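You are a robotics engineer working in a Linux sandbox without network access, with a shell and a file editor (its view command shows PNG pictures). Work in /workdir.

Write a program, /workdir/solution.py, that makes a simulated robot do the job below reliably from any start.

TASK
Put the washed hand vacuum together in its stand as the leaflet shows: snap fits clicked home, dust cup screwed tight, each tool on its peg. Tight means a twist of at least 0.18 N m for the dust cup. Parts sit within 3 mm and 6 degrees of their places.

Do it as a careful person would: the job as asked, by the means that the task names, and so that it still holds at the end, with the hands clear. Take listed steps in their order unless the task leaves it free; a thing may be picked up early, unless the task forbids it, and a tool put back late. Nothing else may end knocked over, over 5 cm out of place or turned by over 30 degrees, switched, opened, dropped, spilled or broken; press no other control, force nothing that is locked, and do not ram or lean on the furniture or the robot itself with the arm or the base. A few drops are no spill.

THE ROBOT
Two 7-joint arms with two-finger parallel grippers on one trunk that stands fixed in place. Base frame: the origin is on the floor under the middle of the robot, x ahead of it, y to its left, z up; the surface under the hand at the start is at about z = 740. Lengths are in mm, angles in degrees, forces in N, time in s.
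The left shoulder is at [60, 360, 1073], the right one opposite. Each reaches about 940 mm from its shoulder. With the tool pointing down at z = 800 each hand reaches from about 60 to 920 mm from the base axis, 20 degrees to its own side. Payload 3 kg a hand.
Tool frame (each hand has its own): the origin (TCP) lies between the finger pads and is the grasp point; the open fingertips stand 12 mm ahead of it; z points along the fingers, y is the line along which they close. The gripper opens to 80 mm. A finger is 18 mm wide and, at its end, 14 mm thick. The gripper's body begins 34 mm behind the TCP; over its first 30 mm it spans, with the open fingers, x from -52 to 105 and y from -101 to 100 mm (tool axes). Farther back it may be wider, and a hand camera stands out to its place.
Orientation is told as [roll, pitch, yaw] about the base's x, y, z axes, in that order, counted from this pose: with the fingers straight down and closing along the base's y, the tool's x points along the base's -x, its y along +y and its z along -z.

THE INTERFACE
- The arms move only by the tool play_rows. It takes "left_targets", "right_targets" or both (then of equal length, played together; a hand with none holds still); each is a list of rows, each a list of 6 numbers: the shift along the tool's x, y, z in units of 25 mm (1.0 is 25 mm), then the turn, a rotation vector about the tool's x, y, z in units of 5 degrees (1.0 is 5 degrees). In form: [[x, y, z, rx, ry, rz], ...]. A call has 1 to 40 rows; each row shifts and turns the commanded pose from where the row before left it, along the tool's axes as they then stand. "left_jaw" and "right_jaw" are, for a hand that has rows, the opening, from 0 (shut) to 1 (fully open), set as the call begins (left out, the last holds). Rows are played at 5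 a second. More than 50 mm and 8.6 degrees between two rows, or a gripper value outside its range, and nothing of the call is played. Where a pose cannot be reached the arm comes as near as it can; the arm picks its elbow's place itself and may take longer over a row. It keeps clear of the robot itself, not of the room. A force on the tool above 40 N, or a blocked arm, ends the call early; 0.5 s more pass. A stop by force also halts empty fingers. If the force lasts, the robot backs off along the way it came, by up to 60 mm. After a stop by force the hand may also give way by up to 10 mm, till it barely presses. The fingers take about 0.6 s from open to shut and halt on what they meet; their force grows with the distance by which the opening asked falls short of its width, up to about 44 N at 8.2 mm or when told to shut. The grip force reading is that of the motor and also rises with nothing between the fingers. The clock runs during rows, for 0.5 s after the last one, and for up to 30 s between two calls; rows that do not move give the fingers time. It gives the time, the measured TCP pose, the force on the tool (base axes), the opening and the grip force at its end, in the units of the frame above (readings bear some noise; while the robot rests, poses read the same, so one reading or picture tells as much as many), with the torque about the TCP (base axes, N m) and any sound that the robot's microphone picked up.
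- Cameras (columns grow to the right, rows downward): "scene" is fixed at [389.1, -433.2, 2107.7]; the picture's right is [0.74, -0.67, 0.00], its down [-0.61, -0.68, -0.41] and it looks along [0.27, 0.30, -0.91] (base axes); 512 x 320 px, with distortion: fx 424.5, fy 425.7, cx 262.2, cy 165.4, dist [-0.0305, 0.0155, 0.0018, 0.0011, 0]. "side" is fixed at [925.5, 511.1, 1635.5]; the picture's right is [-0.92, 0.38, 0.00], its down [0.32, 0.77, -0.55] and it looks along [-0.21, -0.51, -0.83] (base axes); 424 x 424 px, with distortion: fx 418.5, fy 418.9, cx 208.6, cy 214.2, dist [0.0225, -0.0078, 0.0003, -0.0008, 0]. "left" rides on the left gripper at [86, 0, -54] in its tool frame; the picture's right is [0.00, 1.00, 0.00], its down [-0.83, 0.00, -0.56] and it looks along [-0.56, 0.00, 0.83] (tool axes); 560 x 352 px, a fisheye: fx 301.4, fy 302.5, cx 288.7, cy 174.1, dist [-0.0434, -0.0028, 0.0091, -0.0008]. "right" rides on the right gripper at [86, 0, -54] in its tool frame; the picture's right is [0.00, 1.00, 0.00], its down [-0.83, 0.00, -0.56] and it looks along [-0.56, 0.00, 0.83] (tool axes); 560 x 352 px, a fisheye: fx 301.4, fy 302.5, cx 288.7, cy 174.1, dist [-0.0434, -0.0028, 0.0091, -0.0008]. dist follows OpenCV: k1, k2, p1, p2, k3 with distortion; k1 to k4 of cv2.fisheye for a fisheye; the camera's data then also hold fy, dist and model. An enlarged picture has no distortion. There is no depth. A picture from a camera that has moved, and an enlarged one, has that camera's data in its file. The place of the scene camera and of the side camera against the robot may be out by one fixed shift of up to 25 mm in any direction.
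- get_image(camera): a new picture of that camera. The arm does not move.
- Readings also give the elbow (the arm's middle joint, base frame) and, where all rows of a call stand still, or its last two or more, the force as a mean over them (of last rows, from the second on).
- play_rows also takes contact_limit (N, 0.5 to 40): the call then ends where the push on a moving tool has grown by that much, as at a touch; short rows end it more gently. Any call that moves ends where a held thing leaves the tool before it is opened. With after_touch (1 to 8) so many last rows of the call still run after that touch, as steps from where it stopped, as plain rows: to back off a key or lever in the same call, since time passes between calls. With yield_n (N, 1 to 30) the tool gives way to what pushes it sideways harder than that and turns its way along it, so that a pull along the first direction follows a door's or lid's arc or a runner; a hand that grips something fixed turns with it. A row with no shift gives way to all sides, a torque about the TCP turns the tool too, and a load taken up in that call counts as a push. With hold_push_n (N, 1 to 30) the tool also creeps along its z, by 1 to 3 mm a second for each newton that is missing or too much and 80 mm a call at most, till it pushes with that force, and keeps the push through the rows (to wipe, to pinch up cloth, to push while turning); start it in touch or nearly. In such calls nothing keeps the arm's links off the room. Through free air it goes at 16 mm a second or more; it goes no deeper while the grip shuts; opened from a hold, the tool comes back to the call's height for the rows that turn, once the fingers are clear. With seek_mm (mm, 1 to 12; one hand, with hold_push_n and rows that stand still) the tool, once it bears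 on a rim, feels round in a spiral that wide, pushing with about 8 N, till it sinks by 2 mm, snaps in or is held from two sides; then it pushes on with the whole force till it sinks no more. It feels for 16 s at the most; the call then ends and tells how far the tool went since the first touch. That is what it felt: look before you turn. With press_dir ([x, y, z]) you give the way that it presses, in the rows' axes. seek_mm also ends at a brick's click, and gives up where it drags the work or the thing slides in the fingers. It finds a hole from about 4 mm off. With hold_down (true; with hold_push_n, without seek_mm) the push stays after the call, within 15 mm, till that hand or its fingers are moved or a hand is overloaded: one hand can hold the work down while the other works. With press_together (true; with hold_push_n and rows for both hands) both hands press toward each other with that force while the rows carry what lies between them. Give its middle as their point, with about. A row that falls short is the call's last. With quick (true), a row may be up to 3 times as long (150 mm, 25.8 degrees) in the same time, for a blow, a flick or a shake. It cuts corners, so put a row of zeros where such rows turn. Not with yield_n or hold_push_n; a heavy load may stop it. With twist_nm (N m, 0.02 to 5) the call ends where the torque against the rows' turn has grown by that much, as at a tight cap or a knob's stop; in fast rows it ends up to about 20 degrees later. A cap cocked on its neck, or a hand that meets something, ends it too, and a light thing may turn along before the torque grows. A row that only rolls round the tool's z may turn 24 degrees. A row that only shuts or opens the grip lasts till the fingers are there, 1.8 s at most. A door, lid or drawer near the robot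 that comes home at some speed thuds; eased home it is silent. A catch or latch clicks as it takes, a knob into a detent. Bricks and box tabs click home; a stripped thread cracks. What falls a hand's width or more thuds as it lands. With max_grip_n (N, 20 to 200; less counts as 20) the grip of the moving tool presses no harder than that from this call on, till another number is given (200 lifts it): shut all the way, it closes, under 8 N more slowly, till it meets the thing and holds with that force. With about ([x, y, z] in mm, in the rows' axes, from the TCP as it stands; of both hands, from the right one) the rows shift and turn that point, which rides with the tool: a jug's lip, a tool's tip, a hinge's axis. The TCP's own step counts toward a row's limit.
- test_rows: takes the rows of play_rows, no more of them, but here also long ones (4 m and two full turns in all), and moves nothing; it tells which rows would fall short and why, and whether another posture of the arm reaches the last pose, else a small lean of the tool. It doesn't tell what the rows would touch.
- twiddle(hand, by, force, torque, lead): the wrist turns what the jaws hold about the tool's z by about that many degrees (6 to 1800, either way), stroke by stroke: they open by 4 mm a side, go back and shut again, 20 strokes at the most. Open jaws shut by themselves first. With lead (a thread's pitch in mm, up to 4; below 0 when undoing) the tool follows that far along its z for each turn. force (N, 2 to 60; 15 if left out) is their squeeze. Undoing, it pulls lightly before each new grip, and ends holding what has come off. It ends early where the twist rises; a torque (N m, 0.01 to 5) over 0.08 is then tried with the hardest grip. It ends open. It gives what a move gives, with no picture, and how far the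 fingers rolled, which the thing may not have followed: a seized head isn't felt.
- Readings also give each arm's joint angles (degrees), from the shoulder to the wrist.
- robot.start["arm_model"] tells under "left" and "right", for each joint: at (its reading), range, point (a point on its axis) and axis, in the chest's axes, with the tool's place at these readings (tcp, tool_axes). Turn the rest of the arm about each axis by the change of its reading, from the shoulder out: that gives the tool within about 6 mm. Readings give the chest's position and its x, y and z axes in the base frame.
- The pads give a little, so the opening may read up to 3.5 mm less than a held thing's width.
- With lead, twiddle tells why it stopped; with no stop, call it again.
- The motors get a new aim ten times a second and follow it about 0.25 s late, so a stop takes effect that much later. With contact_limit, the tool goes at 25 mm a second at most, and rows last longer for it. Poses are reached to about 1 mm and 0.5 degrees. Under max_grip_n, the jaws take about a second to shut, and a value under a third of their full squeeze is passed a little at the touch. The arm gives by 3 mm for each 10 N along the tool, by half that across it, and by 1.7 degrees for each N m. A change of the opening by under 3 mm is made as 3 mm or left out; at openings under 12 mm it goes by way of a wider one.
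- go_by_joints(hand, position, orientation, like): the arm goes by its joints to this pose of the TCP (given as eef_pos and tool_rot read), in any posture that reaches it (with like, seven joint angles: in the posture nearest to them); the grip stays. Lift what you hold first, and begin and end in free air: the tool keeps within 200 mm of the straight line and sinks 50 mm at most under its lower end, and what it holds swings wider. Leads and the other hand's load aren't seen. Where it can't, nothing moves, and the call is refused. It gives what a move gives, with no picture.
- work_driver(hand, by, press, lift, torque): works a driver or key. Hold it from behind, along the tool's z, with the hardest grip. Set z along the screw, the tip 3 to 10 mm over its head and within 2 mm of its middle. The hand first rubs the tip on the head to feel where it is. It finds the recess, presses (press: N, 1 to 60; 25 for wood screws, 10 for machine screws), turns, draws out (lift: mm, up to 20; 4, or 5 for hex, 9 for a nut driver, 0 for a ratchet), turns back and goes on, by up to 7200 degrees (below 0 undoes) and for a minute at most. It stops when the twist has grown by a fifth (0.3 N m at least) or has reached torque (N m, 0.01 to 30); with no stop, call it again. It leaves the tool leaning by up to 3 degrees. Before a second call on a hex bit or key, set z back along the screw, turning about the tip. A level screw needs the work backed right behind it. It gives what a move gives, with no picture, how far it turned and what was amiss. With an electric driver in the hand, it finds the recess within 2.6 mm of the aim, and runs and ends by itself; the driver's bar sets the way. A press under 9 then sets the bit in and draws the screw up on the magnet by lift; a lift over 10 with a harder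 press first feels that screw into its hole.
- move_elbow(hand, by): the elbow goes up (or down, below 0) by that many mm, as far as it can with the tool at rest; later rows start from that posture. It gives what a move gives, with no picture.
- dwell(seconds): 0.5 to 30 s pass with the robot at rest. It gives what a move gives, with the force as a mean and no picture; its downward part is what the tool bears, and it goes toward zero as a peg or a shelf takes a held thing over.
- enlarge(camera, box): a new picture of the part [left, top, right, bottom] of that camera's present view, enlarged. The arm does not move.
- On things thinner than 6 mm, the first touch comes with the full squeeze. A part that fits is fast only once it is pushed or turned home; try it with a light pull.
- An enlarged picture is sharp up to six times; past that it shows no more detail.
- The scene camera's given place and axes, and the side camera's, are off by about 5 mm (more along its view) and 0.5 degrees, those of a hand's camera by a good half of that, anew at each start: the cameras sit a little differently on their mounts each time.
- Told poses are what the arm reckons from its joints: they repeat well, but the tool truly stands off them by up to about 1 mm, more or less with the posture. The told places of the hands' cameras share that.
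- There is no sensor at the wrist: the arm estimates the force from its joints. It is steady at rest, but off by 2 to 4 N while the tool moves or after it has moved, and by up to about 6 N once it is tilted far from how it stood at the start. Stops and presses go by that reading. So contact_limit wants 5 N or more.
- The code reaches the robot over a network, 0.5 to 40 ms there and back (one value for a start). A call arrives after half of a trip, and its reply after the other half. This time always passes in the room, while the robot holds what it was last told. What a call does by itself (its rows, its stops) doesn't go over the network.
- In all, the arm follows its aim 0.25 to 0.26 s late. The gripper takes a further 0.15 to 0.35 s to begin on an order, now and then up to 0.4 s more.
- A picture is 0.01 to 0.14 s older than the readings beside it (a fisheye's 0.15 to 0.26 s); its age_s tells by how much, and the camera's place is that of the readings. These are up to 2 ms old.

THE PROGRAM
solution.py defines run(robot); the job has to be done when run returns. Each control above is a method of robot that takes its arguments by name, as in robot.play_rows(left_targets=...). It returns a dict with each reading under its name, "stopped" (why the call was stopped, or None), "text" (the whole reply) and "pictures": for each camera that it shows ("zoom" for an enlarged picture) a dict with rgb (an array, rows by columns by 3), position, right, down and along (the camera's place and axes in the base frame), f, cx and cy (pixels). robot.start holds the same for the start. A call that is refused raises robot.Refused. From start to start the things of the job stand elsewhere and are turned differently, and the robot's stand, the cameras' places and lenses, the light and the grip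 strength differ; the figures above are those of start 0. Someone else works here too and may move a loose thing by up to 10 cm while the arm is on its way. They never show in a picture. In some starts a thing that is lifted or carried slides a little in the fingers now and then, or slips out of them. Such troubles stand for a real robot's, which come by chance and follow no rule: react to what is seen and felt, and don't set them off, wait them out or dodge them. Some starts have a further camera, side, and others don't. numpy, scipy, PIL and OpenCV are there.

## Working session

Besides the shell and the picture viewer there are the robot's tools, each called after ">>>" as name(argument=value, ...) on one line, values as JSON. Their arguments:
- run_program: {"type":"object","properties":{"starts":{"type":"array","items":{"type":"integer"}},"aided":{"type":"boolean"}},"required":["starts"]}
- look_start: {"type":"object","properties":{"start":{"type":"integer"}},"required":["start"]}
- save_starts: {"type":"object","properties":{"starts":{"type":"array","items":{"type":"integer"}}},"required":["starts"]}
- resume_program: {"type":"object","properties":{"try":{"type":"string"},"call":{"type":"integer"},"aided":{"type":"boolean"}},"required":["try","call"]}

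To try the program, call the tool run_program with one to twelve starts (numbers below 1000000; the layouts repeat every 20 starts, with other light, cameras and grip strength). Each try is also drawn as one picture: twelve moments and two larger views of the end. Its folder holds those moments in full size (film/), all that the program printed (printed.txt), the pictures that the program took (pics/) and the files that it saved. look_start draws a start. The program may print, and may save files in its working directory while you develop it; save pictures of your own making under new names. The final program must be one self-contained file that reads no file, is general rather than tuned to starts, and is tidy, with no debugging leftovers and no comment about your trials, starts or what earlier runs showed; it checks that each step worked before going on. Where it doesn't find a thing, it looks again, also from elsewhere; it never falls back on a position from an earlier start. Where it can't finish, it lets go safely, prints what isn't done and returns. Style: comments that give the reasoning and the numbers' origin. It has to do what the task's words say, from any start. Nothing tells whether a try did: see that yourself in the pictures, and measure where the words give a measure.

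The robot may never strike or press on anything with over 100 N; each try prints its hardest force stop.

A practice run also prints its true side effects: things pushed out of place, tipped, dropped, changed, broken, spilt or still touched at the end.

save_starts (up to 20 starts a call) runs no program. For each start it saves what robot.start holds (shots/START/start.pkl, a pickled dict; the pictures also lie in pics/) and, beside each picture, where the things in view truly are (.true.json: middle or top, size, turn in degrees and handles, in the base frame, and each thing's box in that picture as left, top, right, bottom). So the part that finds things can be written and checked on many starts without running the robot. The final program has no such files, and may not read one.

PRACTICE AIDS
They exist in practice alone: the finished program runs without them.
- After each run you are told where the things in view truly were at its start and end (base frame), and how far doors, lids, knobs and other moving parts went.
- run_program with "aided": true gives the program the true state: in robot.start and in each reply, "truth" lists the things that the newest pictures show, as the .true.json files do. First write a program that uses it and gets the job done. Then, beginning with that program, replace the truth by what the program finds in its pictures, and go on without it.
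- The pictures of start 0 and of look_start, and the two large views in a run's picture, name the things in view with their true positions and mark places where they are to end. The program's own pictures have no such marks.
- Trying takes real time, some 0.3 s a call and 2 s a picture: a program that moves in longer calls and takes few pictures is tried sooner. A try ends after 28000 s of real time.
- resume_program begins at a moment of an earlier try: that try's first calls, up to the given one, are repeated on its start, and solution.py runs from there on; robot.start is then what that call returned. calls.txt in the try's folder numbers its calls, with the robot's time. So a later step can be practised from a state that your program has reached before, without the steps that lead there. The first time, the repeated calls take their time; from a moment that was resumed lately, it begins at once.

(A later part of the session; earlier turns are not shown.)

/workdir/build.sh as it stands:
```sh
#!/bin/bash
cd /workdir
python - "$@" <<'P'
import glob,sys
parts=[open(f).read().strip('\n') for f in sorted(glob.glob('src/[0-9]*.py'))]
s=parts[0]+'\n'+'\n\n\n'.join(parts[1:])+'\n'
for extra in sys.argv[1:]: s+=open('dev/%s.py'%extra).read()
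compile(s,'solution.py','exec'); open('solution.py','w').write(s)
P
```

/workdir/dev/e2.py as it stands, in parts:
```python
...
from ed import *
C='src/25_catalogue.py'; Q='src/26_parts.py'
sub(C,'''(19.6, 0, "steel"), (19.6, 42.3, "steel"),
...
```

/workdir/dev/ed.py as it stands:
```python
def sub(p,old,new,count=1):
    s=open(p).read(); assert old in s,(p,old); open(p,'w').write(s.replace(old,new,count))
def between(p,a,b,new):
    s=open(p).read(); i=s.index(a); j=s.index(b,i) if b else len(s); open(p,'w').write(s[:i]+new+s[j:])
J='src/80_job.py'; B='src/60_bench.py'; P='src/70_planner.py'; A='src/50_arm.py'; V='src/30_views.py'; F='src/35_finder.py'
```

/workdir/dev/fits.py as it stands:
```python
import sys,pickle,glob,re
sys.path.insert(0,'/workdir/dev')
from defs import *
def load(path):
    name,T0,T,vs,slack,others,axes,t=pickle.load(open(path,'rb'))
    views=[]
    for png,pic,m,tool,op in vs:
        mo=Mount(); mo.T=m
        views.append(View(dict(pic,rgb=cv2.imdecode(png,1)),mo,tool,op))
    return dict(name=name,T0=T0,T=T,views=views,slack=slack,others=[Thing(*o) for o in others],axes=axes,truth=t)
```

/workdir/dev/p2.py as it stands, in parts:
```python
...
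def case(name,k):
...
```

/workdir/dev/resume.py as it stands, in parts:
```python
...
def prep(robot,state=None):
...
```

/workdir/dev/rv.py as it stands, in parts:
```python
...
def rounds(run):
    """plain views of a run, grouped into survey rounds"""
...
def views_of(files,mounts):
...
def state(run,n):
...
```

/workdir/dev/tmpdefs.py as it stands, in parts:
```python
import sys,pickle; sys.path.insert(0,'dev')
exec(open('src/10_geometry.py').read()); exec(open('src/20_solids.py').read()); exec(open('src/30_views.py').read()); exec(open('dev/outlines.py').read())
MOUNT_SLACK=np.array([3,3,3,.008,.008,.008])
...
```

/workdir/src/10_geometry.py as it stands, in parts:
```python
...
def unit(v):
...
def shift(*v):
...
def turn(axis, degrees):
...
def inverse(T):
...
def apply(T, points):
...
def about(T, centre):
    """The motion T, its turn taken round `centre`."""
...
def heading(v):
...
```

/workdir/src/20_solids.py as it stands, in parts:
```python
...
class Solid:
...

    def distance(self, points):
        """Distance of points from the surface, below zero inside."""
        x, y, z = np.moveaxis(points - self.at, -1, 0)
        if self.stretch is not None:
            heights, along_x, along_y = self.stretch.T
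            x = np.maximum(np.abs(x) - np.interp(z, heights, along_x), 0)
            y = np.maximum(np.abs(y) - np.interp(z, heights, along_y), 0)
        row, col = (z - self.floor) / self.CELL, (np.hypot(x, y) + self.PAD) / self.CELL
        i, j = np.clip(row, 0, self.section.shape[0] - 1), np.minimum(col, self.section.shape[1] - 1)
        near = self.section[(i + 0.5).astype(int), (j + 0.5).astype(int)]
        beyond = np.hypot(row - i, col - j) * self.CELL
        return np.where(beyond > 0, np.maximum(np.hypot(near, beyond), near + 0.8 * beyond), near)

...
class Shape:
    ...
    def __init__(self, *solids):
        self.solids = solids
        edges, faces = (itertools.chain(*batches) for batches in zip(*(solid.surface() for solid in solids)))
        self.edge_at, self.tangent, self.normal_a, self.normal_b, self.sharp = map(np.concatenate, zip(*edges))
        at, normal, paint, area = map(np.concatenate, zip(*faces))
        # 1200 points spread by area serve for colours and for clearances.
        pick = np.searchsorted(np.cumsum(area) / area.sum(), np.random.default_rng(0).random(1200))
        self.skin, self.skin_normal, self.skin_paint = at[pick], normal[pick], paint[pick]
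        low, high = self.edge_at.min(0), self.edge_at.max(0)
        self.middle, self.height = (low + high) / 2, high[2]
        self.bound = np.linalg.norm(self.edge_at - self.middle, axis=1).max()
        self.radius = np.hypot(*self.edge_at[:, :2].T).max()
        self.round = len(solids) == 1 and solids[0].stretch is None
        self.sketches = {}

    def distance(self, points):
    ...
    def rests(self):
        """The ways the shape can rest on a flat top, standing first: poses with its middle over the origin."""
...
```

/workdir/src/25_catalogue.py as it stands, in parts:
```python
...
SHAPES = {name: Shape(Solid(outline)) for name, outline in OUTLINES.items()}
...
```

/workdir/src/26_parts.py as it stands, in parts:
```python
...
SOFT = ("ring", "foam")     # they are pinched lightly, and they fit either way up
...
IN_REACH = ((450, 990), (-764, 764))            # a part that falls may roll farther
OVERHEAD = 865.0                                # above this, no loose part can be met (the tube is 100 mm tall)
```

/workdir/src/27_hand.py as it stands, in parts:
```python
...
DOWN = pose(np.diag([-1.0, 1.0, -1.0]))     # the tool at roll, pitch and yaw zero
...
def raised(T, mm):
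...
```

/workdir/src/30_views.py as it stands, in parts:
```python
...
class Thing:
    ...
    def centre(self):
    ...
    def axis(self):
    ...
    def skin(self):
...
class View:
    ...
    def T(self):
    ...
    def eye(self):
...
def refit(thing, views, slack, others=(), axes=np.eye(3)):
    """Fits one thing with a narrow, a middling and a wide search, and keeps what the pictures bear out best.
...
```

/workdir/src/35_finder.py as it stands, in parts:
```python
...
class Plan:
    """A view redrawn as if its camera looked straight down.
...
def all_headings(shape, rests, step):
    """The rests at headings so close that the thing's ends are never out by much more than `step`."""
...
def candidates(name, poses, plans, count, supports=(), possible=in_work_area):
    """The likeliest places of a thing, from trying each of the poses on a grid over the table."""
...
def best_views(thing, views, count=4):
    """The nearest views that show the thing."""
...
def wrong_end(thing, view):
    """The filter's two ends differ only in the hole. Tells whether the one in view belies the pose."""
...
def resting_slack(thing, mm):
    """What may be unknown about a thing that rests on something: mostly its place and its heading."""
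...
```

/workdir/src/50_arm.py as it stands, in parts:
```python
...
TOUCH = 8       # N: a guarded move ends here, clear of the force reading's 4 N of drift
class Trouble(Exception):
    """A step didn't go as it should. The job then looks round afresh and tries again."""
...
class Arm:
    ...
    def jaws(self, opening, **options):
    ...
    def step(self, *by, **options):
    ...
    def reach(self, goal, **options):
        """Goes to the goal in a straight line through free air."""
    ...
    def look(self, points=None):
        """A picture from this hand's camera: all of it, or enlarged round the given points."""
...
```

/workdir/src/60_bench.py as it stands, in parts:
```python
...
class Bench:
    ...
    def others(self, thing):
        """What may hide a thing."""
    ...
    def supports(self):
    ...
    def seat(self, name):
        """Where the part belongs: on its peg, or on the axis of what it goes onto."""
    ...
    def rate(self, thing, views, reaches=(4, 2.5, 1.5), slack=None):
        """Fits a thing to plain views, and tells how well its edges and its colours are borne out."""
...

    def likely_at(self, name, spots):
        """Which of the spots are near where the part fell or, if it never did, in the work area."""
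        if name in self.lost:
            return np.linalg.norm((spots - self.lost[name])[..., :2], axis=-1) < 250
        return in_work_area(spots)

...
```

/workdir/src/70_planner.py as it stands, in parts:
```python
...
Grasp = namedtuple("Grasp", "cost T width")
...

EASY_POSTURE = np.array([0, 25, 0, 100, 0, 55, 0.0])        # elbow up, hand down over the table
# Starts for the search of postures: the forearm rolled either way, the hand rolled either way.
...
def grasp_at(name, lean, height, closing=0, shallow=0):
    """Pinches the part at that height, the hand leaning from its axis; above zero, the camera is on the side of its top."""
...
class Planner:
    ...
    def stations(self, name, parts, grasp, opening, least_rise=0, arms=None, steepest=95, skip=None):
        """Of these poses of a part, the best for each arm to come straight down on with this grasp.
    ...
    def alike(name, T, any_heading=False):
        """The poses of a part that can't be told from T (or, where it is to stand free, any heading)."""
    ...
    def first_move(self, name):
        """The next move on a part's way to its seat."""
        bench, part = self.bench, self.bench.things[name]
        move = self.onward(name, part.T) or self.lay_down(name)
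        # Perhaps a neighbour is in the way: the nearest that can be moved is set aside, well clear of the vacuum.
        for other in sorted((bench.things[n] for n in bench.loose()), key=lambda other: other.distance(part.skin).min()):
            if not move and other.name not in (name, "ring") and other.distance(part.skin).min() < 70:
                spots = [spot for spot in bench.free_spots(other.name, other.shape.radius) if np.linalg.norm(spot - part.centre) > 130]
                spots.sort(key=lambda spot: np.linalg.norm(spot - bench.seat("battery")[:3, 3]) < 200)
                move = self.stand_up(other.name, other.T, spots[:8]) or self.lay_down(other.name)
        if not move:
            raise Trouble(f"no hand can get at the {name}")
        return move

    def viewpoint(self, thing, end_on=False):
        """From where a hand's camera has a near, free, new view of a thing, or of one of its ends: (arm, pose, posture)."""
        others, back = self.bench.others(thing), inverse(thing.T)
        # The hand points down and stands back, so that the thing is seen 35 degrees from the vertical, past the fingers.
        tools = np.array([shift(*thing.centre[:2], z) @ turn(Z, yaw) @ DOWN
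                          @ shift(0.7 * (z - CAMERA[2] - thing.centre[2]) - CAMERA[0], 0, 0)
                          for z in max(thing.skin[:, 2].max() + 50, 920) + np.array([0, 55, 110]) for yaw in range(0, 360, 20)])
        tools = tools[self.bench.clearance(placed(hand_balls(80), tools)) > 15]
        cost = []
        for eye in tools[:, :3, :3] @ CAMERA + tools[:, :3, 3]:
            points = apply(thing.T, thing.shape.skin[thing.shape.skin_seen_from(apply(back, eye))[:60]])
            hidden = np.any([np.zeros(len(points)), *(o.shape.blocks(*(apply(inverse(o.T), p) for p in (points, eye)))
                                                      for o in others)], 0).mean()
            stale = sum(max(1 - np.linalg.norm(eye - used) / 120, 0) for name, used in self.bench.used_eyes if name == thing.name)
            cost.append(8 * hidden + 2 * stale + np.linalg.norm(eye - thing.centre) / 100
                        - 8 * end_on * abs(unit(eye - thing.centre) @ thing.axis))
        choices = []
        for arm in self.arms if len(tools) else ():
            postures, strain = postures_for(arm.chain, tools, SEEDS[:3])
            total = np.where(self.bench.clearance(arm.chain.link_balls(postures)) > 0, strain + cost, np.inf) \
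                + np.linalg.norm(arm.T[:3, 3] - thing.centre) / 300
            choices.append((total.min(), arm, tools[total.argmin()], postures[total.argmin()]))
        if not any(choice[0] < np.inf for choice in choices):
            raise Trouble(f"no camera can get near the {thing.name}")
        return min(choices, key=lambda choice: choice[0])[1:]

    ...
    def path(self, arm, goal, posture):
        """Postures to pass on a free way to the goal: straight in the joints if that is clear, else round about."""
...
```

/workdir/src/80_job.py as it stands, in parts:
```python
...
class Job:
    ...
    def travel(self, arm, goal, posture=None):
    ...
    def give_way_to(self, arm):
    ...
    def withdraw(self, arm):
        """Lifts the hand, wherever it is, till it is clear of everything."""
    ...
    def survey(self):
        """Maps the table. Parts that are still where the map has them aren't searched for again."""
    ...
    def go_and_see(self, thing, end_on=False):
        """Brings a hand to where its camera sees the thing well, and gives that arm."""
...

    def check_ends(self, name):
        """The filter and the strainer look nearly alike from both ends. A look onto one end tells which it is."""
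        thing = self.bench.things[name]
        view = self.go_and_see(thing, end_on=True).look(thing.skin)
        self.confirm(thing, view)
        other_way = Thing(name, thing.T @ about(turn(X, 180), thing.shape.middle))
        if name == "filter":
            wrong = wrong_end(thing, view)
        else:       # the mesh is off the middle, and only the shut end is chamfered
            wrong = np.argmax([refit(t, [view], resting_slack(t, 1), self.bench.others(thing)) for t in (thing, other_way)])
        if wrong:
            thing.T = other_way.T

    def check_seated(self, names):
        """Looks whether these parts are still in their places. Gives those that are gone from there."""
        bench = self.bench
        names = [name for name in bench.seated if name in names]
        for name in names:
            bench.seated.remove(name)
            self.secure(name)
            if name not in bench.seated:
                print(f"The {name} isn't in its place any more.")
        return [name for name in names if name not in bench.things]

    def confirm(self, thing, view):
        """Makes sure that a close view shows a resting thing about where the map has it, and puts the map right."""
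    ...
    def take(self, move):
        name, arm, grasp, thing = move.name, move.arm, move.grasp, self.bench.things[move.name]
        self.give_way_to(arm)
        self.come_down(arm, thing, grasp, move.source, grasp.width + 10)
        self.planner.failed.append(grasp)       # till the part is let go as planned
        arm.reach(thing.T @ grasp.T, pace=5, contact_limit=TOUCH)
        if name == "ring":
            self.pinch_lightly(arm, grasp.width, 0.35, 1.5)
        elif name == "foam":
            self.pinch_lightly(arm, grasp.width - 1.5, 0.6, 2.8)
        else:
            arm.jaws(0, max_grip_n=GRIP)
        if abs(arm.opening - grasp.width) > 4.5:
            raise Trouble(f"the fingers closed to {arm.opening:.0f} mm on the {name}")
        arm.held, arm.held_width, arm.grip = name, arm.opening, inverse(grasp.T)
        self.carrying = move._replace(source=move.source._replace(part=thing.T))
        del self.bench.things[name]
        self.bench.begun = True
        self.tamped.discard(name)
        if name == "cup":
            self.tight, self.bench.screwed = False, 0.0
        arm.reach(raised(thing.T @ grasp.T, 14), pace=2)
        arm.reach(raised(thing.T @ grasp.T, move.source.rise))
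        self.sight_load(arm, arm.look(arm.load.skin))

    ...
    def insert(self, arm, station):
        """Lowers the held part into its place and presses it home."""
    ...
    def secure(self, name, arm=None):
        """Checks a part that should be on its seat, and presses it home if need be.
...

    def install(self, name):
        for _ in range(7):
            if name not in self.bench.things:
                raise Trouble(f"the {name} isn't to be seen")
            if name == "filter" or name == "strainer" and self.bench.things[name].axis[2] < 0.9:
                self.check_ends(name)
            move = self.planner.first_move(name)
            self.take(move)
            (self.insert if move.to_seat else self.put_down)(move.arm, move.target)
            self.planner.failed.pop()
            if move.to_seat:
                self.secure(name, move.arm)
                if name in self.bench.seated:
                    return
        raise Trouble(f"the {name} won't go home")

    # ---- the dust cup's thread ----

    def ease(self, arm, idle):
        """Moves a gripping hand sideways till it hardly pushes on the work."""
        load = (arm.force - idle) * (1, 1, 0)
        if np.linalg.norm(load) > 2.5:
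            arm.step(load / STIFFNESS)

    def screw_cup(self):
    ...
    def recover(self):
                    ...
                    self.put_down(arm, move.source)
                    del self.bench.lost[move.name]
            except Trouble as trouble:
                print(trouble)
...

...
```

View /workdir/v/a.png

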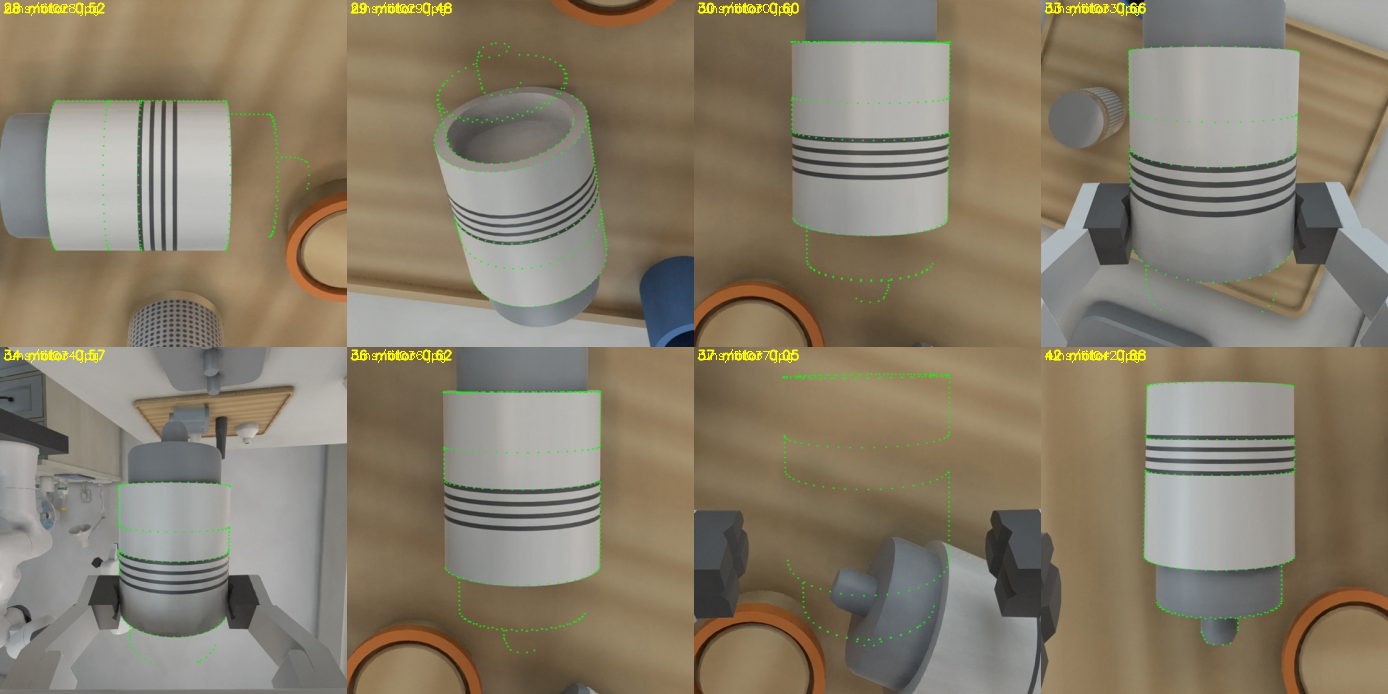

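```bash
cd /workdir && cat > /tmp/t.py <<'E'
import sys; sys.path.insert(0,'dev')
from rv import *
R='040_start59'; B,M=state(R,182); rs=rounds(R); print([r[0][-14:] for r in rs])
vs=views_of(rs[2],M); del B.things['motor']
plans=[Plan(v,4) for v in vs]
for t in candidates('motor',all_headings(SHAPES['motor'],SHAPES['motor'].rests()[1:],4),plans,5,B.supports()):
    r=B.rate(t,best_views(t,vs)); print(round(r,3),t.centre.round(),t.axis.round(2))
B,M=state(R,88); t=B.things['motor']; print('first',t.centre,t.axis)
E
cat > dev/twin.py <<'E'
import sys; sys.path.insert(0,'dev')
from fits import *
import collections,random
def waist(s):
    z=s.edge_at[np.hypot(*s.edge_at[:,:2].T)>.9*s.radius,2]; return (z.min()+z.max())/2
res=collections.defaultdict(list); files=[]
for log in glob.glob('runs/0[34]*/log.txt'):
    ctx=''
    for l in open(log):
        if l.startswith('>>'): ctx=l.split()[1]
        m=re.match(r'   fit (\d+) (\w+) share (\S+) at \[(.*?)\] tilt (\S+).*truth \[.*?\] (\d+) err (\[.*?\])',l)
        if m and ctx in('search','take','check_ends') and m[2] not in('ring','foam','filter','stand') and float(m[4].split(',')[2])<800 and np.linalg.norm(eval(m[7]))<3 and abs(float(m[5])-int(m[6]))<8 and float(m[3])>.4:
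            files.append((m[2],round(int(m[6])/30)*30,log[:-7]+'fit%03d.pkl'%int(m[1])))
random.seed(0); random.shuffle(files); cnt=collections.Counter()
for name,tilt,f in files:
    if cnt[name,tilt]>=(60 if tilt==90 else 20): continue
    try: d=load(f)
    except Exception: continue
    if len(d['views'])>1: continue
    cnt[name,tilt]+=1
    t=Thing(name,d['T']); v=d['views'][0]
    o=Thing(name,t.T@about(turn(X,180),t.shape.middle) if abs(t.axis[2])>.99 else about(turn(Z,180),apply(t.T,waist(t.shape)*Z))@t.T)
    a,b=(refit(x,[v],resting_slack(x,1),d['others']) for x in(t,o))
    res[name,tilt].append((a-b,a,b,abs(unit(v.eye-t.centre)@t.axis)))
for k in sorted(res):
    r=np.array(sorted(res[k])); side=r[r[:,3]<.3]
    print(k,len(r),'worst',r[:3].round(2).tolist(),'side',len(side),side[:2,0].round(2))
E
export OMP_NUM_THREADS=1 OPENBLAS_NUM_THREADS=1; python /tmp/t.py; python dev/twin.py
```

```text
['s/008_left.png', 's/151_left.png', 's/236_left.png', 's/342_left.png', 's/413_left.png']
0.361 [709. 368. 771.] [-0.34  0.94 -0.01]
0.215 [718. 343. 771.] [ 0.34 -0.94  0.  ]
0.0 [972. -30. 765.] [0.1  0.99 0.  ]
0.0 [968.  14. 765.] [-0.1  -0.99  0.  ]
0.195 [ 994. -139.  760.] [-0.12  0.99  0.12]
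first [712.82500986 370.33785262 771.93441762] [-3.13366831e-01  9.49632006e-01 -5.31202876e-04]
('battery', 0) 20 worst [[0.31, 0.75, 0.44, 0.91], [0.33, 0.74, 0.41, 0.83], [0.34, 0.69, 0.35, 0.82]] side 0 []
('brush', 0) 20 worst [[0.56, 0.85, 0.29, 0.92], [0.58, 0.86, 0.28, 0.77], [0.59, 0.86, 0.27, 0.77]] side 0 []
('brush', 90) 4 worst [[0.34, 0.87, 0.53, 0.19], [0.48, 0.92, 0.43, 0.67], [0.61, 0.9, 0.28, 0.6]] side 1 [0.34]
('cone', 0) 20 worst [[0.52, 0.72, 0.2, 0.82], [0.54, 0.78, 0.24, 0.81], [0.54, 0.73, 0.19, 0.61]] side 0 []
('crevice', 0) 20 worst [[0.54, 0.77, 0.23, 0.93], [0.55, 0.82, 0.28, 0.93], [0.56, 0.71, 0.16, 0.93]] side 0 []
('crevice', 90) 11 worst [[0.4, 0.81, 0.42, 0.66], [0.51, 0.87, 0.37, 0.86], [0.53, 0.86, 0.33, 0.86]] side 3 [0.54 0.56]
('cup', 0) 20 worst [[0.29, 0.59, 0.31, 0.9], [0.3, 0.63, 0.32, 0.91], [0.33, 0.71, 0.38, 0.82]] side 0 []
('cup', 90) 60 worst [[0.05, 0.5, 0.45, 0.0], [0.08, 0.52, 0.43, 0.01], [0.08, 0.53, 0.44, 0.0]] side 21 [0.05 0.08]
('mattress', 0) 20 worst [[0.34, 0.67, 0.33, 0.93], [0.36, 0.66, 0.3, 0.93], [0.47, 0.75, 0.27, 0.93]] side 0 []
('mattress', 90) 6 worst [[0.5, 0.78, 0.28, 0.84], [0.52, 0.86, 0.33, 0.82], [0.55, 0.77, 0.22, 0.55]] side 0 []
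('motor', 0) 20 worst [[0.24, 0.7, 0.46, 0.91], [0.25, 0.74, 0.49, 0.82], [0.26, 0.7, 0.44, 0.91]] side 0 []
('motor', 90) 60 worst [[0.09, 0.71, 0.62, 0.9], [0.13, 0.87, 0.74, 0.29], [0.13, 0.87, 0.75, 0.16]] side 25 [0.13 0.13]
('strainer', 0) 20 worst [[0.1, 0.64, 0.54, 0.92], [0.14, 0.72, 0.58, 0.92], [0.15, 0.72, 0.57, 0.92]] side 0 []
('strainer', 90) 25 worst [[-0.15, 0.57, 0.72, 0.43], [-0.14, 0.65, 0.8, 0.61], [-0.11, 0.58, 0.69, 0.62]] side 10 [0.13 0.14]
('tube', 0) 20 worst [[0.33, 0.69, 0.36, 0.63], [0.44, 0.77, 0.33, 0.62], [0.45, 0.8, 0.35, 0.61]] side 0 []
('tube', 90) 2 worst [[0.27, 0.88, 0.61, 0.27], [0.33, 0.89, 0.56, 0.15]] side 2 [0.27 0.33]
```

```bash
cd /workdir && sed -e "s/side=r\[r\[:,3\]<.3\]/side=r[(r[:,3]>.42)\&(r[:,3]<.72)]/; s/(60 if tilt==90 else 20)/(250 if tilt>0 else 0)/; s/side\[:2,0\]/side[:6,0]/" dev/twin.py > /tmp/twin2.py; export OMP_NUM_THREADS=1 OPENBLAS_NUM_THREADS=1; python /tmp/twin2.py | cut -c1-220
```

```text
('brush', 90) 4 worst [[0.34, 0.87, 0.53, 0.19], [0.48, 0.92, 0.43, 0.67], [0.61, 0.9, 0.28, 0.6]] side 2 [0.48 0.61]
('crevice', 90) 11 worst [[0.4, 0.81, 0.42, 0.66], [0.51, 0.87, 0.37, 0.86], [0.53, 0.86, 0.33, 0.86]] side 3 [0.4  0.57 0.64]
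('cup', 90) 160 worst [[0.05, 0.5, 0.45, 0.0], [0.06, 0.51, 0.45, 0.02], [0.08, 0.46, 0.38, 0.57]] side 67 [0.08 0.1  0.14 0.15 0.15 0.15]
('mattress', 90) 6 worst [[0.5, 0.78, 0.28, 0.84], [0.52, 0.86, 0.33, 0.82], [0.55, 0.77, 0.22, 0.55]] side 4 [0.55 0.6  0.66 0.69]
('motor', 90) 142 worst [[0.09, 0.7, 0.62, 0.89], [0.09, 0.71, 0.62, 0.9], [0.1, 0.74, 0.64, 0.89]] side 43 [0.17 0.18 0.19 0.19 0.19 0.2 ]
('strainer', 90) 25 worst [[-0.15, 0.57, 0.72, 0.43], [-0.14, 0.65, 0.8, 0.61], [-0.11, 0.58, 0.69, 0.62]] side 12 [-0.15 -0.14 -0.11 -0.1   0.09  0.1 ]
('tube', 90) 2 worst [[0.27, 0.88, 0.61, 0.27], [0.33, 0.89, 0.56, 0.15]] side 0 []
```

```bash
cd /workdir && cat > /tmp/e.py <<'E'
exec(open('dev/ed.py').read())
S='src/20_solids.py'
sub(S,'''        self.radius = np.hypot(*self.edge_at[:, :2].T).max()
''','''        radii = np.hypot(*self.edge_at[:, :2].T)
        self.radius = radii.max()
        widest = self.edge_at[radii > 0.9 * self.radius, 2]
        self.belly = (widest.min() + widest.max()) / 2 * Z      # the middle of its body, without any neck
''')
sub(V,'''    def distance(self, points):
        return self.shape.distance(apply(inverse(self.T), points))
''','''    def distance(self, points):
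        return self.shape.distance(apply(inverse(self.T), points))

    def end_for_end(self):
        """The thing resting the other way round, with its body in about the same place."""
        if abs(self.axis[2]) > 0.99:
            return Thing(self.name, self.T @ about(turn(X, 180), self.shape.middle))
        return Thing(self.name, about(turn(Z, 180), apply(self.T, self.shape.belly)) @ self.T)
''')
between(J,'    def check_ends','    def check_seated','''    def check_ends(self, name):
        """A round body fits its picture end for end, too. A close look onto one end tells which way it points."""
        thing = self.bench.things[name]
        ways = [copy.copy(thing), thing.end_for_end()]
        view = self.go_and_see(thing, end_on=True).look(np.concatenate([way.skin for way in ways]))
        shares = [refit(way, [view], resting_slack(way, 1), self.bench.others(thing)) for way in ways]
        thing.T = ways[np.argmax(shares)].T
        self.confirm(thing, view)
        if name == "filter" and wrong_end(thing, view):
            thing.T = thing.end_for_end().T

''')
between(J,'    def install','    # ---- the dust','''    def shove(self, name):
        """Slides a part that no fingers can get round into the open, and finds it anew."""
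        arm, station, way = self.planner.shove(name)
        self.give_way_to(arm)
        arm.jaws(0)
        self.travel(arm, raised(station.part, station.rise), station.posture)
        arm.reach(station.part, pace=5, contact_limit=TOUCH)
        self.bench.lost[name] = self.bench.things.pop(name).centre + way
        arm.step(way, pace=4, contact_limit=TOUCH)
        arm.step(-4 * unit(way))
        self.withdraw(arm)
        self.survey()

    def install(self, name):
        """Brings a part home. That may take several moves: a neighbour set aside, a second grip."""
        bench = self.bench
        for _ in range(7):
            if name not in bench.things:
                raise Trouble(f"the {name} isn't to be seen")
            if name not in SOFT and (name == "filter" or name in bench.lost or bench.things[name].axis[2] < 0.9):
                self.check_ends(name)
            move = self.planner.first_move(name)
            if move:
                self.take(move)
                (self.insert if move.to_seat else self.put_down)(move.arm, move.target)
                self.planner.failed.pop()
                if move.to_seat:
                    self.secure(name, move.arm)
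            else:
                self.shove(name)
            if name in bench.seated:
                return
        raise Trouble(f"the {name} won't go home")

''')
sub(J,'''        del self.bench.things[name]
        self.bench.begun = True
''','''        self.bench.picked_up(name)
''')
sub(J,'''                    del self.bench.lost[move.name]
''','''                    del self.bench.lost[move.name]
''')
sub(B,'''    def likely_at(''','''    def picked_up(self, name):
        """Takes a part off the map, with all that was learnt about where it isn't: it may end up anywhere now."""
        del self.things[name]
        self.refuted = [thing for thing in self.refuted if thing.name != name]
        self.lost.pop(name, None)
        self.begun = True

    def likely_at(''')
sub(P,'''        """The next move on a part's way to its seat."""''','''        """The next move on a part's way to its seat, or None."""''')
sub(P,'''        if not move:
            raise Trouble(f"no hand can get at the {name}")
        return move
''','''        return move

    def shove(self, name):
        """How shut fingers can push on one end of a lying part, to where it has the most room: (arm, station, way)."""
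        bench, part, plans = self.bench, self.bench.things[name], []
        body = part.skin[part.skin[:, 2] > part.foot + 3]
        for sign, roll in itertools.product((1, -1), (90, -90)) if abs(part.axis[2]) < 0.9 else ():
            along = sign * unit(part.axis * (1, 1, 0))
            # The back of a 14 mm finger starts 5 mm behind the part, its tip 3 mm under the part's middle.
            behind = ((part.centre - part.skin) @ along).max() + 19
            tool = shift(part.centre - behind * along + 9 * Z) @ turn(Z, heading(along) + roll) @ DOWN
            starts = arms = self.stations(name, tool[None], FINGERTIPS, 0)
            for length in range(20, 260, 20):
                way = length * along
                room = min(t.distance(body + way).min() for t in bench.things.values() if t is not part)
                arms = arms and self.stations(name, (shift(way) @ tool)[None], FINGERTIPS, 0, arms=list(arms))
                if not arms or room < -1 or part.centre[0] + way[0] < bench.things["stand"].centre[0] - APRON:
                    break
                plans += [(starts[arm].cost + length / 100 - min(room, 30) / 5, arm, starts[arm], way) for arm in arms]
        if not plans:
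            raise Trouble(f"no hand can get at the {name}")
        return min(plans, key=lambda plan: plan[0])[1:]
''')
sub(P,'''EASY_POSTURE =''','''FINGERTIPS = Grasp(0, np.eye(4), 0)     # for planning with the empty hand: the "part" is the tool itself

EASY_POSTURE =''')
sub('src/26_parts.py','''OVERHEAD =''','''APRON = 150                                     # this far before the stand's middle, the table's edge is still 50 mm off
OVERHEAD =''')
E
python /tmp/e.py; cat > /tmp/t.py <<'E'
exec(open('dev/p3.py').read().split("\nif __name__")[0]); exec(open('dev/p2.py').read().split("\nif __name__")[0].split('\n',1)[1])
def tr(P,n):
    t0=time.time()
    try: a,s,w=P.shove(n); print(a.side,s.cost,s.rise,s.part[:3,3].round(),w.round(),time.time()-t0)
    except Trouble as e: print(e,time.time()-t0); return
    P.bench.things[n].T=shift(w)@P.bench.things[n].T; m=P.first_move(n); print('  then',m and (m.name,m.to_seat,m.cost))
link,arms,B,P=load(100,'037_start20/state1257.pkl'); tr(P,'tube')
for k in(40,56): B,P,t=case('battery',k); print(t.centre,t.axis); tr(P,'battery')
E
export OMP_NUM_THREADS=1 OPENBLAS_NUM_THREADS=1; python /tmp/t.py; tail -3 runs/037_start20/calls.txt
```

```text
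no hand can get at the tube 0.10739874839782715
[864.37135456 218.85449674 770.601     ] [ 9.82487401e-01 -1.86329030e-01  2.22044605e-16]
left 0.12344821617498043 165 [812. 229. 780.] [20. -4.  0.] 0.2972705364227295
  then ('filter', False, np.float64(5.11264997831586))
[896.97011928 303.69802345 764.601     ] [-2.14947186e-01 -9.76625674e-01  2.22044605e-16]
no hand can get at the battery 0.01680612564086914
1260 2203.7 s go_by_joints
1261 2204.9 s go_by_joints
1262 2206.0 s play_rows
```

```bash
cd /workdir && cat > /tmp/e.py <<'E'
exec(open('dev/ed.py').read())
sub(P,'''FINGERTIPS = Grasp(0, np.eye(4), 0)     # for planning with the empty hand: the "part" is the tool itself

''','')
between(P,'    def shove','    def viewpoint','''    def shove(self, name):
        """How shut fingers can push on one end of a lying part till it can be taken: (arm, grasp, station, way)."""
        bench, part, plans = self.bench, self.bench.things[name], []
        body = part.skin[part.skin[:, 2] > part.foot + 3]
        from_above = grasp_at(name, 90, part.shape.belly[2])
        for sign, roll in itertools.product((1, -1), (90, -90)) if abs(part.axis[2]) < 0.9 else ():
            along = sign * unit(part.axis * (1, 1, 0))
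            # The back of a 14 mm finger starts 5 mm behind the part, its tip 3 mm under the part's middle.
            behind = ((part.centre - part.skin) @ along).max() + 19
            tool = shift(part.centre - behind * along + 9 * Z) @ turn(Z, heading(along) + roll) @ DOWN
            push = Grasp(0, inverse(part.T) @ tool, 0)
            starts = arms = self.stations(name, part.T[None], push, 0)
            for length in range(20, 260, 20):
                way = length * along
                arms = arms and self.stations(name, (shift(way) @ part.T)[None], push, 0, arms=list(arms))
                if (not arms or part.centre[0] + way[0] < bench.things["stand"].centre[0] - APRON
                        or any(t.distance(body + way).min() < -1 for t in bench.things.values() if t is not part)):
                    break
                takes = self.stations(name, self.alike(name, shift(way) @ part.T), from_above, min(from_above.width + 24, 80))
                plans += [(starts[arm].cost + length / 100 + take.cost, arm, push, starts[arm], way)
                          for arm in arms for take in takes.values()]
        if not plans:
            raise Trouble(f"no hand can get at the {name}")
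        return min(plans, key=lambda plan: plan[0])[1:]

''')
sub(J,'''        arm, station, way = self.planner.shove(name)
''','''        arm, push, station, way = self.planner.shove(name)
''')
sub(J,'''        self.travel(arm, raised(station.part, station.rise), station.posture)
        arm.reach(station.part, pace=5, contact_limit=TOUCH)
''','''        self.travel(arm, raised(station.part @ push.T, station.rise), station.posture)
        arm.reach(station.part @ push.T, pace=5, contact_limit=TOUCH)
''')
E
python /tmp/e.py; sed -i 's/a,s,w=P.shove/a,g,s,w=P.shove/' /tmp/t.py; echo "print({k:(t.centre.round().tolist(),round(float(t.distance(B.things['battery'].skin).min()))) for k,t in B.things.items()})" >> /tmp/t.py; export OMP_NUM_THREADS=1 OPENBLAS_NUM_THREADS=1; python /tmp/t.py
```

```text
no hand can get at the tube 0.0976719856262207
[864.37135456 218.85449674 770.601     ] [ 9.82487401e-01 -1.86329030e-01  2.22044605e-16]
no hand can get at the battery 0.42942380905151367
[896.97011928 303.69802345 764.601     ] [-2.14947186e-01 -9.76625674e-01  2.22044605e-16]
no hand can get at the battery 0.004972696304321289
{'stand': ([678.0, 20.0, 763.0], 177), 'first tray': ([653.0, -280.0, 745.0], 448), 'second tray': ([635.0, 329.0, 745.0], 94), 'leaflet': ([916.0, 49.0, 869.0], 18), 'tube': ([621.0, -228.0, 796.0], 542), 'brush': ([621.0, -332.0, 772.0], 632), 'mattress': ([556.0, -237.0, 775.0], 576), 'crevice': ([801.0, -173.0, 782.0], 428), 'cone': ([696.0, -355.0, 765.0], 621), 'foam': ([573.0, 345.0, 764.0], 276), 'ring': ([630.0, 279.0, 761.0], 206), 'filter': ([736.0, 244.0, 759.0], 111), 'cup': ([723.0, -256.0, 771.0], 507), 'motor': ([675.0, 382.0, 771.0], 156), 'strainer': ([541.0, 412.0, 769.0], 319), 'boss': ([630.0, 279.0, 754.0], 209), 'battery': ([897.0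, 304.0, 765.0], 0)}
```

```bash
cd /workdir && cat > /tmp/e.py <<'E'
exec(open('dev/ed.py').read())
between(P,'    def shove','    def viewpoint','''    def shove(self, name):
        """How shut fingers can push on one end of a lying part till it can be taken: (arm, grasp, station, way)."""
        bench, part, plans = self.bench, self.bench.things[name], []
        body = part.skin[part.skin[:, 2] > part.foot + 3]
        from_above = grasp_at(name, 90, part.shape.belly[2])
        for sign, roll in itertools.product((1, -1), (90, -90)):
            # The back of a 14 mm finger starts 5 mm behind the part, its tip 3 mm past the part's axis.
            behind = part.shape.middle - sign * (part.shape.middle + 19 * Z)
            push = Grasp(0, shift(behind) @ turn(Y, -90) @ turn(Z, roll) @ shift(0, 0, -9), 0)
            for arm, start in self.stations(name, self.alike(name, part.T), push, 0, steepest=30).items():
                for length in range(20, 260, 20):
                    way = length * sign * unit(part.axis * (1, 1, 0))
                    there = shift(way) @ start.part
                    if (not self.stations(name, there[None], push, 0, arms=[arm])
                            or part.centre[0] + way[0] < bench.things["stand"].centre[0] - APRON
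                            or any(t.distance(body + way).min() < -1 for t in bench.things.values() if t is not part)):
                        break
                    takes = self.stations(name, self.alike(name, there), from_above, min(from_above.width + 24, 80))
                    trouble = min((take.cost for take in takes.values()), default=10)
                    plans.append((start.cost + length / 100 + trouble, arm, push, start, way))
        if not plans:
            raise Trouble(f"no hand can get at the {name}")
        return min(plans, key=lambda plan: plan[0])[1:]

''')
E
python /tmp/e.py; sed -i '$d' /tmp/t.py; export OMP_NUM_THREADS=1 OPENBLAS_NUM_THREADS=1; python /tmp/t.py
```

```text
right 0.5976177476946857 130 [ 825. -204.  753.] [-20.  -1.  -0.] 0.4786717891693115
  then None
[864.37135456 218.85449674 770.601     ] [ 9.82487401e-01 -1.86329030e-01  2.22044605e-16]
left 0.12051259646147254 130 [831. 225. 771.] [20. -4.  0.] 0.5963573455810547
  then ('filter', False, np.float64(5.11264997831586))
[896.97011928 303.69802345 764.601     ] [-2.14947186e-01 -9.76625674e-01  2.22044605e-16]
no hand can get at the battery 0.01961493492126465
```

```bash
cd /workdir && cat > /tmp/e.py <<'E'
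exec(open('dev/ed.py').read())
between(P,'                    if (not self.stations(name, there[None]','                    takes = self.stations(name, self.alike(name, there)','''                    # A wall that the part only grazes guides it; the deeper the way cuts in, the sooner it ends.
                    if (not self.stations(name, there[None], push, 0, arms=[arm])
                            or part.centre[0] + way[0] < bench.things["stand"].centre[0] - APRON
                            or any(t.distance(core + way).min() < 0 for t in bench.things.values() if t is not part)):
                        break
''')
sub(P,'''                    # A wall that the part only grazes guides it; the deeper the way cuts in, the sooner it ends.
''','')
sub(P,'''        body = part.skin[part.skin[:, 2] > part.foot + 3]
''','''        core = apply(part.T, part.shape.skin * (0.4, 0.4, 1))       # this must pass freely; what the rest grazes guides it
''')
sub(P,'default=10)','default=10 - length / 50)')
E
python /tmp/e.py; export OMP_NUM_THREADS=1 OPENBLAS_NUM_THREADS=1; python /tmp/t.py; cat > dev/exp.py <<'E'

_Job=Job
_run=run
def run(robot):
    global Job
    job=prep(robot,'037_start20/state1257.pkl'); job.bench.lost['tube']=np.array([780,-250,900.])
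    Job=lambda robot: job
    _run(robot)
E
./build.sh debug resume exp
```

```text
right 0.5976177476946857 130 [ 825. -204.  753.] [-80.  -4.  -0.] 0.7204008102416992
  then ('tube', True, np.float64(5.044500561359915))
[864.37135456 218.85449674 770.601     ] [ 9.82487401e-01 -1.86329030e-01  2.22044605e-16]
left 0.12051259646147254 130 [831. 225. 771.] [20. -4.  0.] 0.5011518001556396
  then ('filter', False, np.float64(5.11264997831586))
[896.97011928 303.69802345 764.601     ] [-2.14947186e-01 -9.76625674e-01  2.22044605e-16]
no hand can get at the battery 0.016384601593017578
```

>>> resume_program(try="037_start20", call=1262, aided=true)

```text
start 20: the program ran to its end; ended at 2651 s after 262 calls; force stops 0; side effects: none; picture: runs/041_start20/film.png
truly, at the start (base frame, mm): battery pack middle [825.0, 358.0, 780.0], turned 67.0 degrees; sealing ring middle [761.0, 222.0, 760.0], turned -84.0 degrees; foam sleeve middle [666.0, 312.0, 764.0], turned -84.0 degrees; mesh strainer middle [664.0, 200.0, 768.0], turned -160.0 degrees; extension tube middle [819.0, -249.0, 796.0], turned -167.0 degrees; crevice nozzle middle [785.0, -319.0, 788.0], turned -13.0 degrees; dusting brush middle [717.0, -256.0, 772.0], turned 91.0 degrees; mattress nozzle middle [891.0, -448.0, 769.0], turned -29.0 degrees; motor unit middle [728.0, 305.0, 770.0], turned 150.0 degrees; pleated filter middle [830.0, 263.0, 758.0], turned -5.0 degrees; dust cup middle [846.0, -307.0, 771.0], turned 98.0 degrees; nose cone middle [652.0, -302.0, 765.0], turned -91.0 degrees; vacuum stand middle [778.0, -30.0, 763.0], turned -90.0 degrees; vacuum parts tray middle [756.0, 271.0, 751.0], turned -84.0 degrees; nozzle tray middle [753.0, -330.0, 745.0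], turned -90.0 degrees; vacuum leaflet middle [1049.0, -108.0, 873.0], turned -82.0 degrees
truly, at the end (base frame, mm): battery pack middle [778.0, 65.0, 794.0], turned 33.0 degrees; sealing ring middle [778.0, 65.0, 876.0], turned -120.0 degrees; foam sleeve middle [778.0, 65.0, 906.0], turned -120.0 degrees; mesh strainer middle [778.0, 64.0, 911.0], turned 180.0 degrees; extension tube middle [778.0, -4.0, 810.0], turned 44.0 degrees; crevice nozzle middle [778.0, -49.0, 802.0], turned 90.0 degrees; dusting brush middle [778.0, -95.0, 786.0], turned -145.0 degrees; mattress nozzle middle [778.0, -140.0, 789.0], turned -90.0 degrees; motor unit middle [778.0, 65.0, 859.0], turned 124.0 degrees; pleated filter middle [778.0, 65.0, 908.0], turned 74.0 degrees; dust cup middle [778.0, 65.0, 914.0], turned -142.0 degrees; nose cone middle [778.0, 65.0, 960.0], turned 101.0 degrees
the tube slipped out of the fingers
The vacuum is put together.
```

```bash
cd /workdir && ./ev.sh 041_start20 | head -50; grep -n "w 0\.[0-9] \|w -0" runs/041_start20/log.txt | sed -n 1,14p | cut -c1-150
```

```text
1 >> survey
61 >> install tube
62 >> check_ends tube
  f1 tube 0.84 e1; f2 tube 0.46 e16 @[791,-205,752]/87 T[775,-206,752]/91; f3 tube 0.84 e1
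78 >> survey
141 >> check_ends tube
  f4 tube 0.83 e1; f5 tube 0.42 e15 @[716,-208,753]/88 T[701,-208,752]/91; f6 tube 0.83 e1
149 >> take tube cost 5.7 rise 130 165 grasp [6.0,0.0,72.0,-1.0,0.0,-0.0]
  f7 tube 0.87 e2; f8 tube 0.89 e1; f9 tube 0.84 e2
163 !! TROUBLE in take the tube slipped out of the fingers
164 !! TROUBLE in install the tube slipped out of the fingers
172 >> survey
231 >> install tube
232 >> check_ends tube
  f10 tube 0.85 e1; f11 tube 0.47 e16 @[714,-186,753]/87 T[698,-183,752]/91; f12 tube 0.85 e1
238 >> take tube cost 3.7 rise 130 130 grasp [6.0,0.0,94.5,-1.0,0.0,-0.0]
  f13 tube 0.86 e1; f14 tube 0.88 e1; f15 tube 0.86 e1; f16 tube 0.87 e1
251 >> insert right
  f17 tube 0.85 e1; f18 tube 0.77 e2
267 >> secure tube right
  f19 tube 0.00 e1; f20 tube 0.00 e11; f21 tube 0.00 e22; f22 tube 0.75 e1; f23 tube 0.40 e8 @[778,-4,818]/3 T[778,-4,810]/0; f24 tube 0.28 e22
280 >> secure cone
  f25 cone 0.64 e1; f26 cone 0.64 e1
292 >> secure mattress
  f27 matt 0.55 e1; f28 matt 0.55 e1; f29 matt 0.37 e3
305 >> secure brush
  f30 brus 0.85 e1; f31 brus 0.85 e1; f32 brus 0.24 e20
311 >> secure crevice
  f33 crev 0.92 e1; f34 crev 0.91 e1; f35 crev 0.42 e22 @[777,-48,824]/18 T[778,-49,802]/0
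317 >> secure tube
  f36 tube 0.63 e1; f37 tube 0.63 e1; f38 tube 0.23 e21
69:56 play r n4 [705.2, -205.9, 920.4] [-0.3, 0.1, -0.1] F [1.5, -1.7, -1.0] Tz 0.11 w 0.0 18.1 
70:57 go_b r n0 [781.5, -178.8, 904.3] [3.4, -3.6, 49.1] F [0.2, -0.9, -0.6] Tz 0.1 w 0.0 18.3 
71:58 go_b r n0 [844.0, -204.0, 892.7] [-1.4, -14.0, 93.1] F [0.8, -0.5, 0.0] Tz -0.05 w 0.0 17.8 
72:59 play r n3 [843.9, -203.9, 892.8] [-1.4, -13.9, 92.9] F [0.8, -0.4, 0.0] Tz -0.06 w 0.0 17.3 
73:60 play r n29 [844.8, -204.5, 764.4] [-1.4, -13.9, 92.9] F [1.6, 1.3, -1.9] Tz 0.03 w 0.0 17.8 
74:61 play r n4 [844.1, -203.6, 762.4] [-1.5, -13.9, 93.4] F [1.2, -1.4, -1.0] Tz 0.13 w 0.0 17.7 
75:62 play r n23 [764.5, -208.7, 762.6] [-1.5, -13.9, 93.4] F [1.3, 0.0, -1.0] Tz 0.09 w 0.0 17.5 
76:63 play r n4 [768.5, -208.4, 762.1] [-1.5, -13.9, 93.4] F [0.5, -0.7, -0.7] Tz 0.11 w 0.0 17.9 
77:64 play r n10 [768.0, -208.6, 892.2] [-1.5, -13.9, 93.4] F [0.0, 0.1, 0.1] Tz -0.04 w 0.0 17.9 
79:65 go_b r n0 [681.9, -295.5, 986.0] [0.4, -2.8, 65.2] F [1.7, 1.8, 0.5] Tz -0.06 w 0.0 18.7 
80:66 go_b r n0 [560.2, -377.7, 1050.7] [-2.1, 1.1, 32.6] F [1.2, -0.1, -0.7] Tz 0.02 w 0.0 18.0 
81:67 go_b r n0 [419.9, -419.2, 1059.4] [0.0, 0.0, -0.1] F [1.2, -0.4, 1.2] Tz -0.04 w 0.0 18.1 
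82:68 play r n3 [420.3, -419.3, 1059.4] [-0.1, 0.1, 0.1] F [1.4, -0.6, 1.1] Tz -0.02 w 0.0 18.0 
```

```bash
cd /workdir && sed -i '$d' dev/chaos.py && echo "CHAOS_SEED=1; CHAOS_P=0.35; CHAOS_PARTS=list(PARTS); TRIES=4" >> dev/chaos.py && ./build.sh debug chaos && tail -2 solution.py
```

```text
Arm.reach=_creach; Arm.hop=_chop
CHAOS_SEED=1; CHAOS_P=0.35; CHAOS_PARTS=list(PARTS); TRIES=4
```

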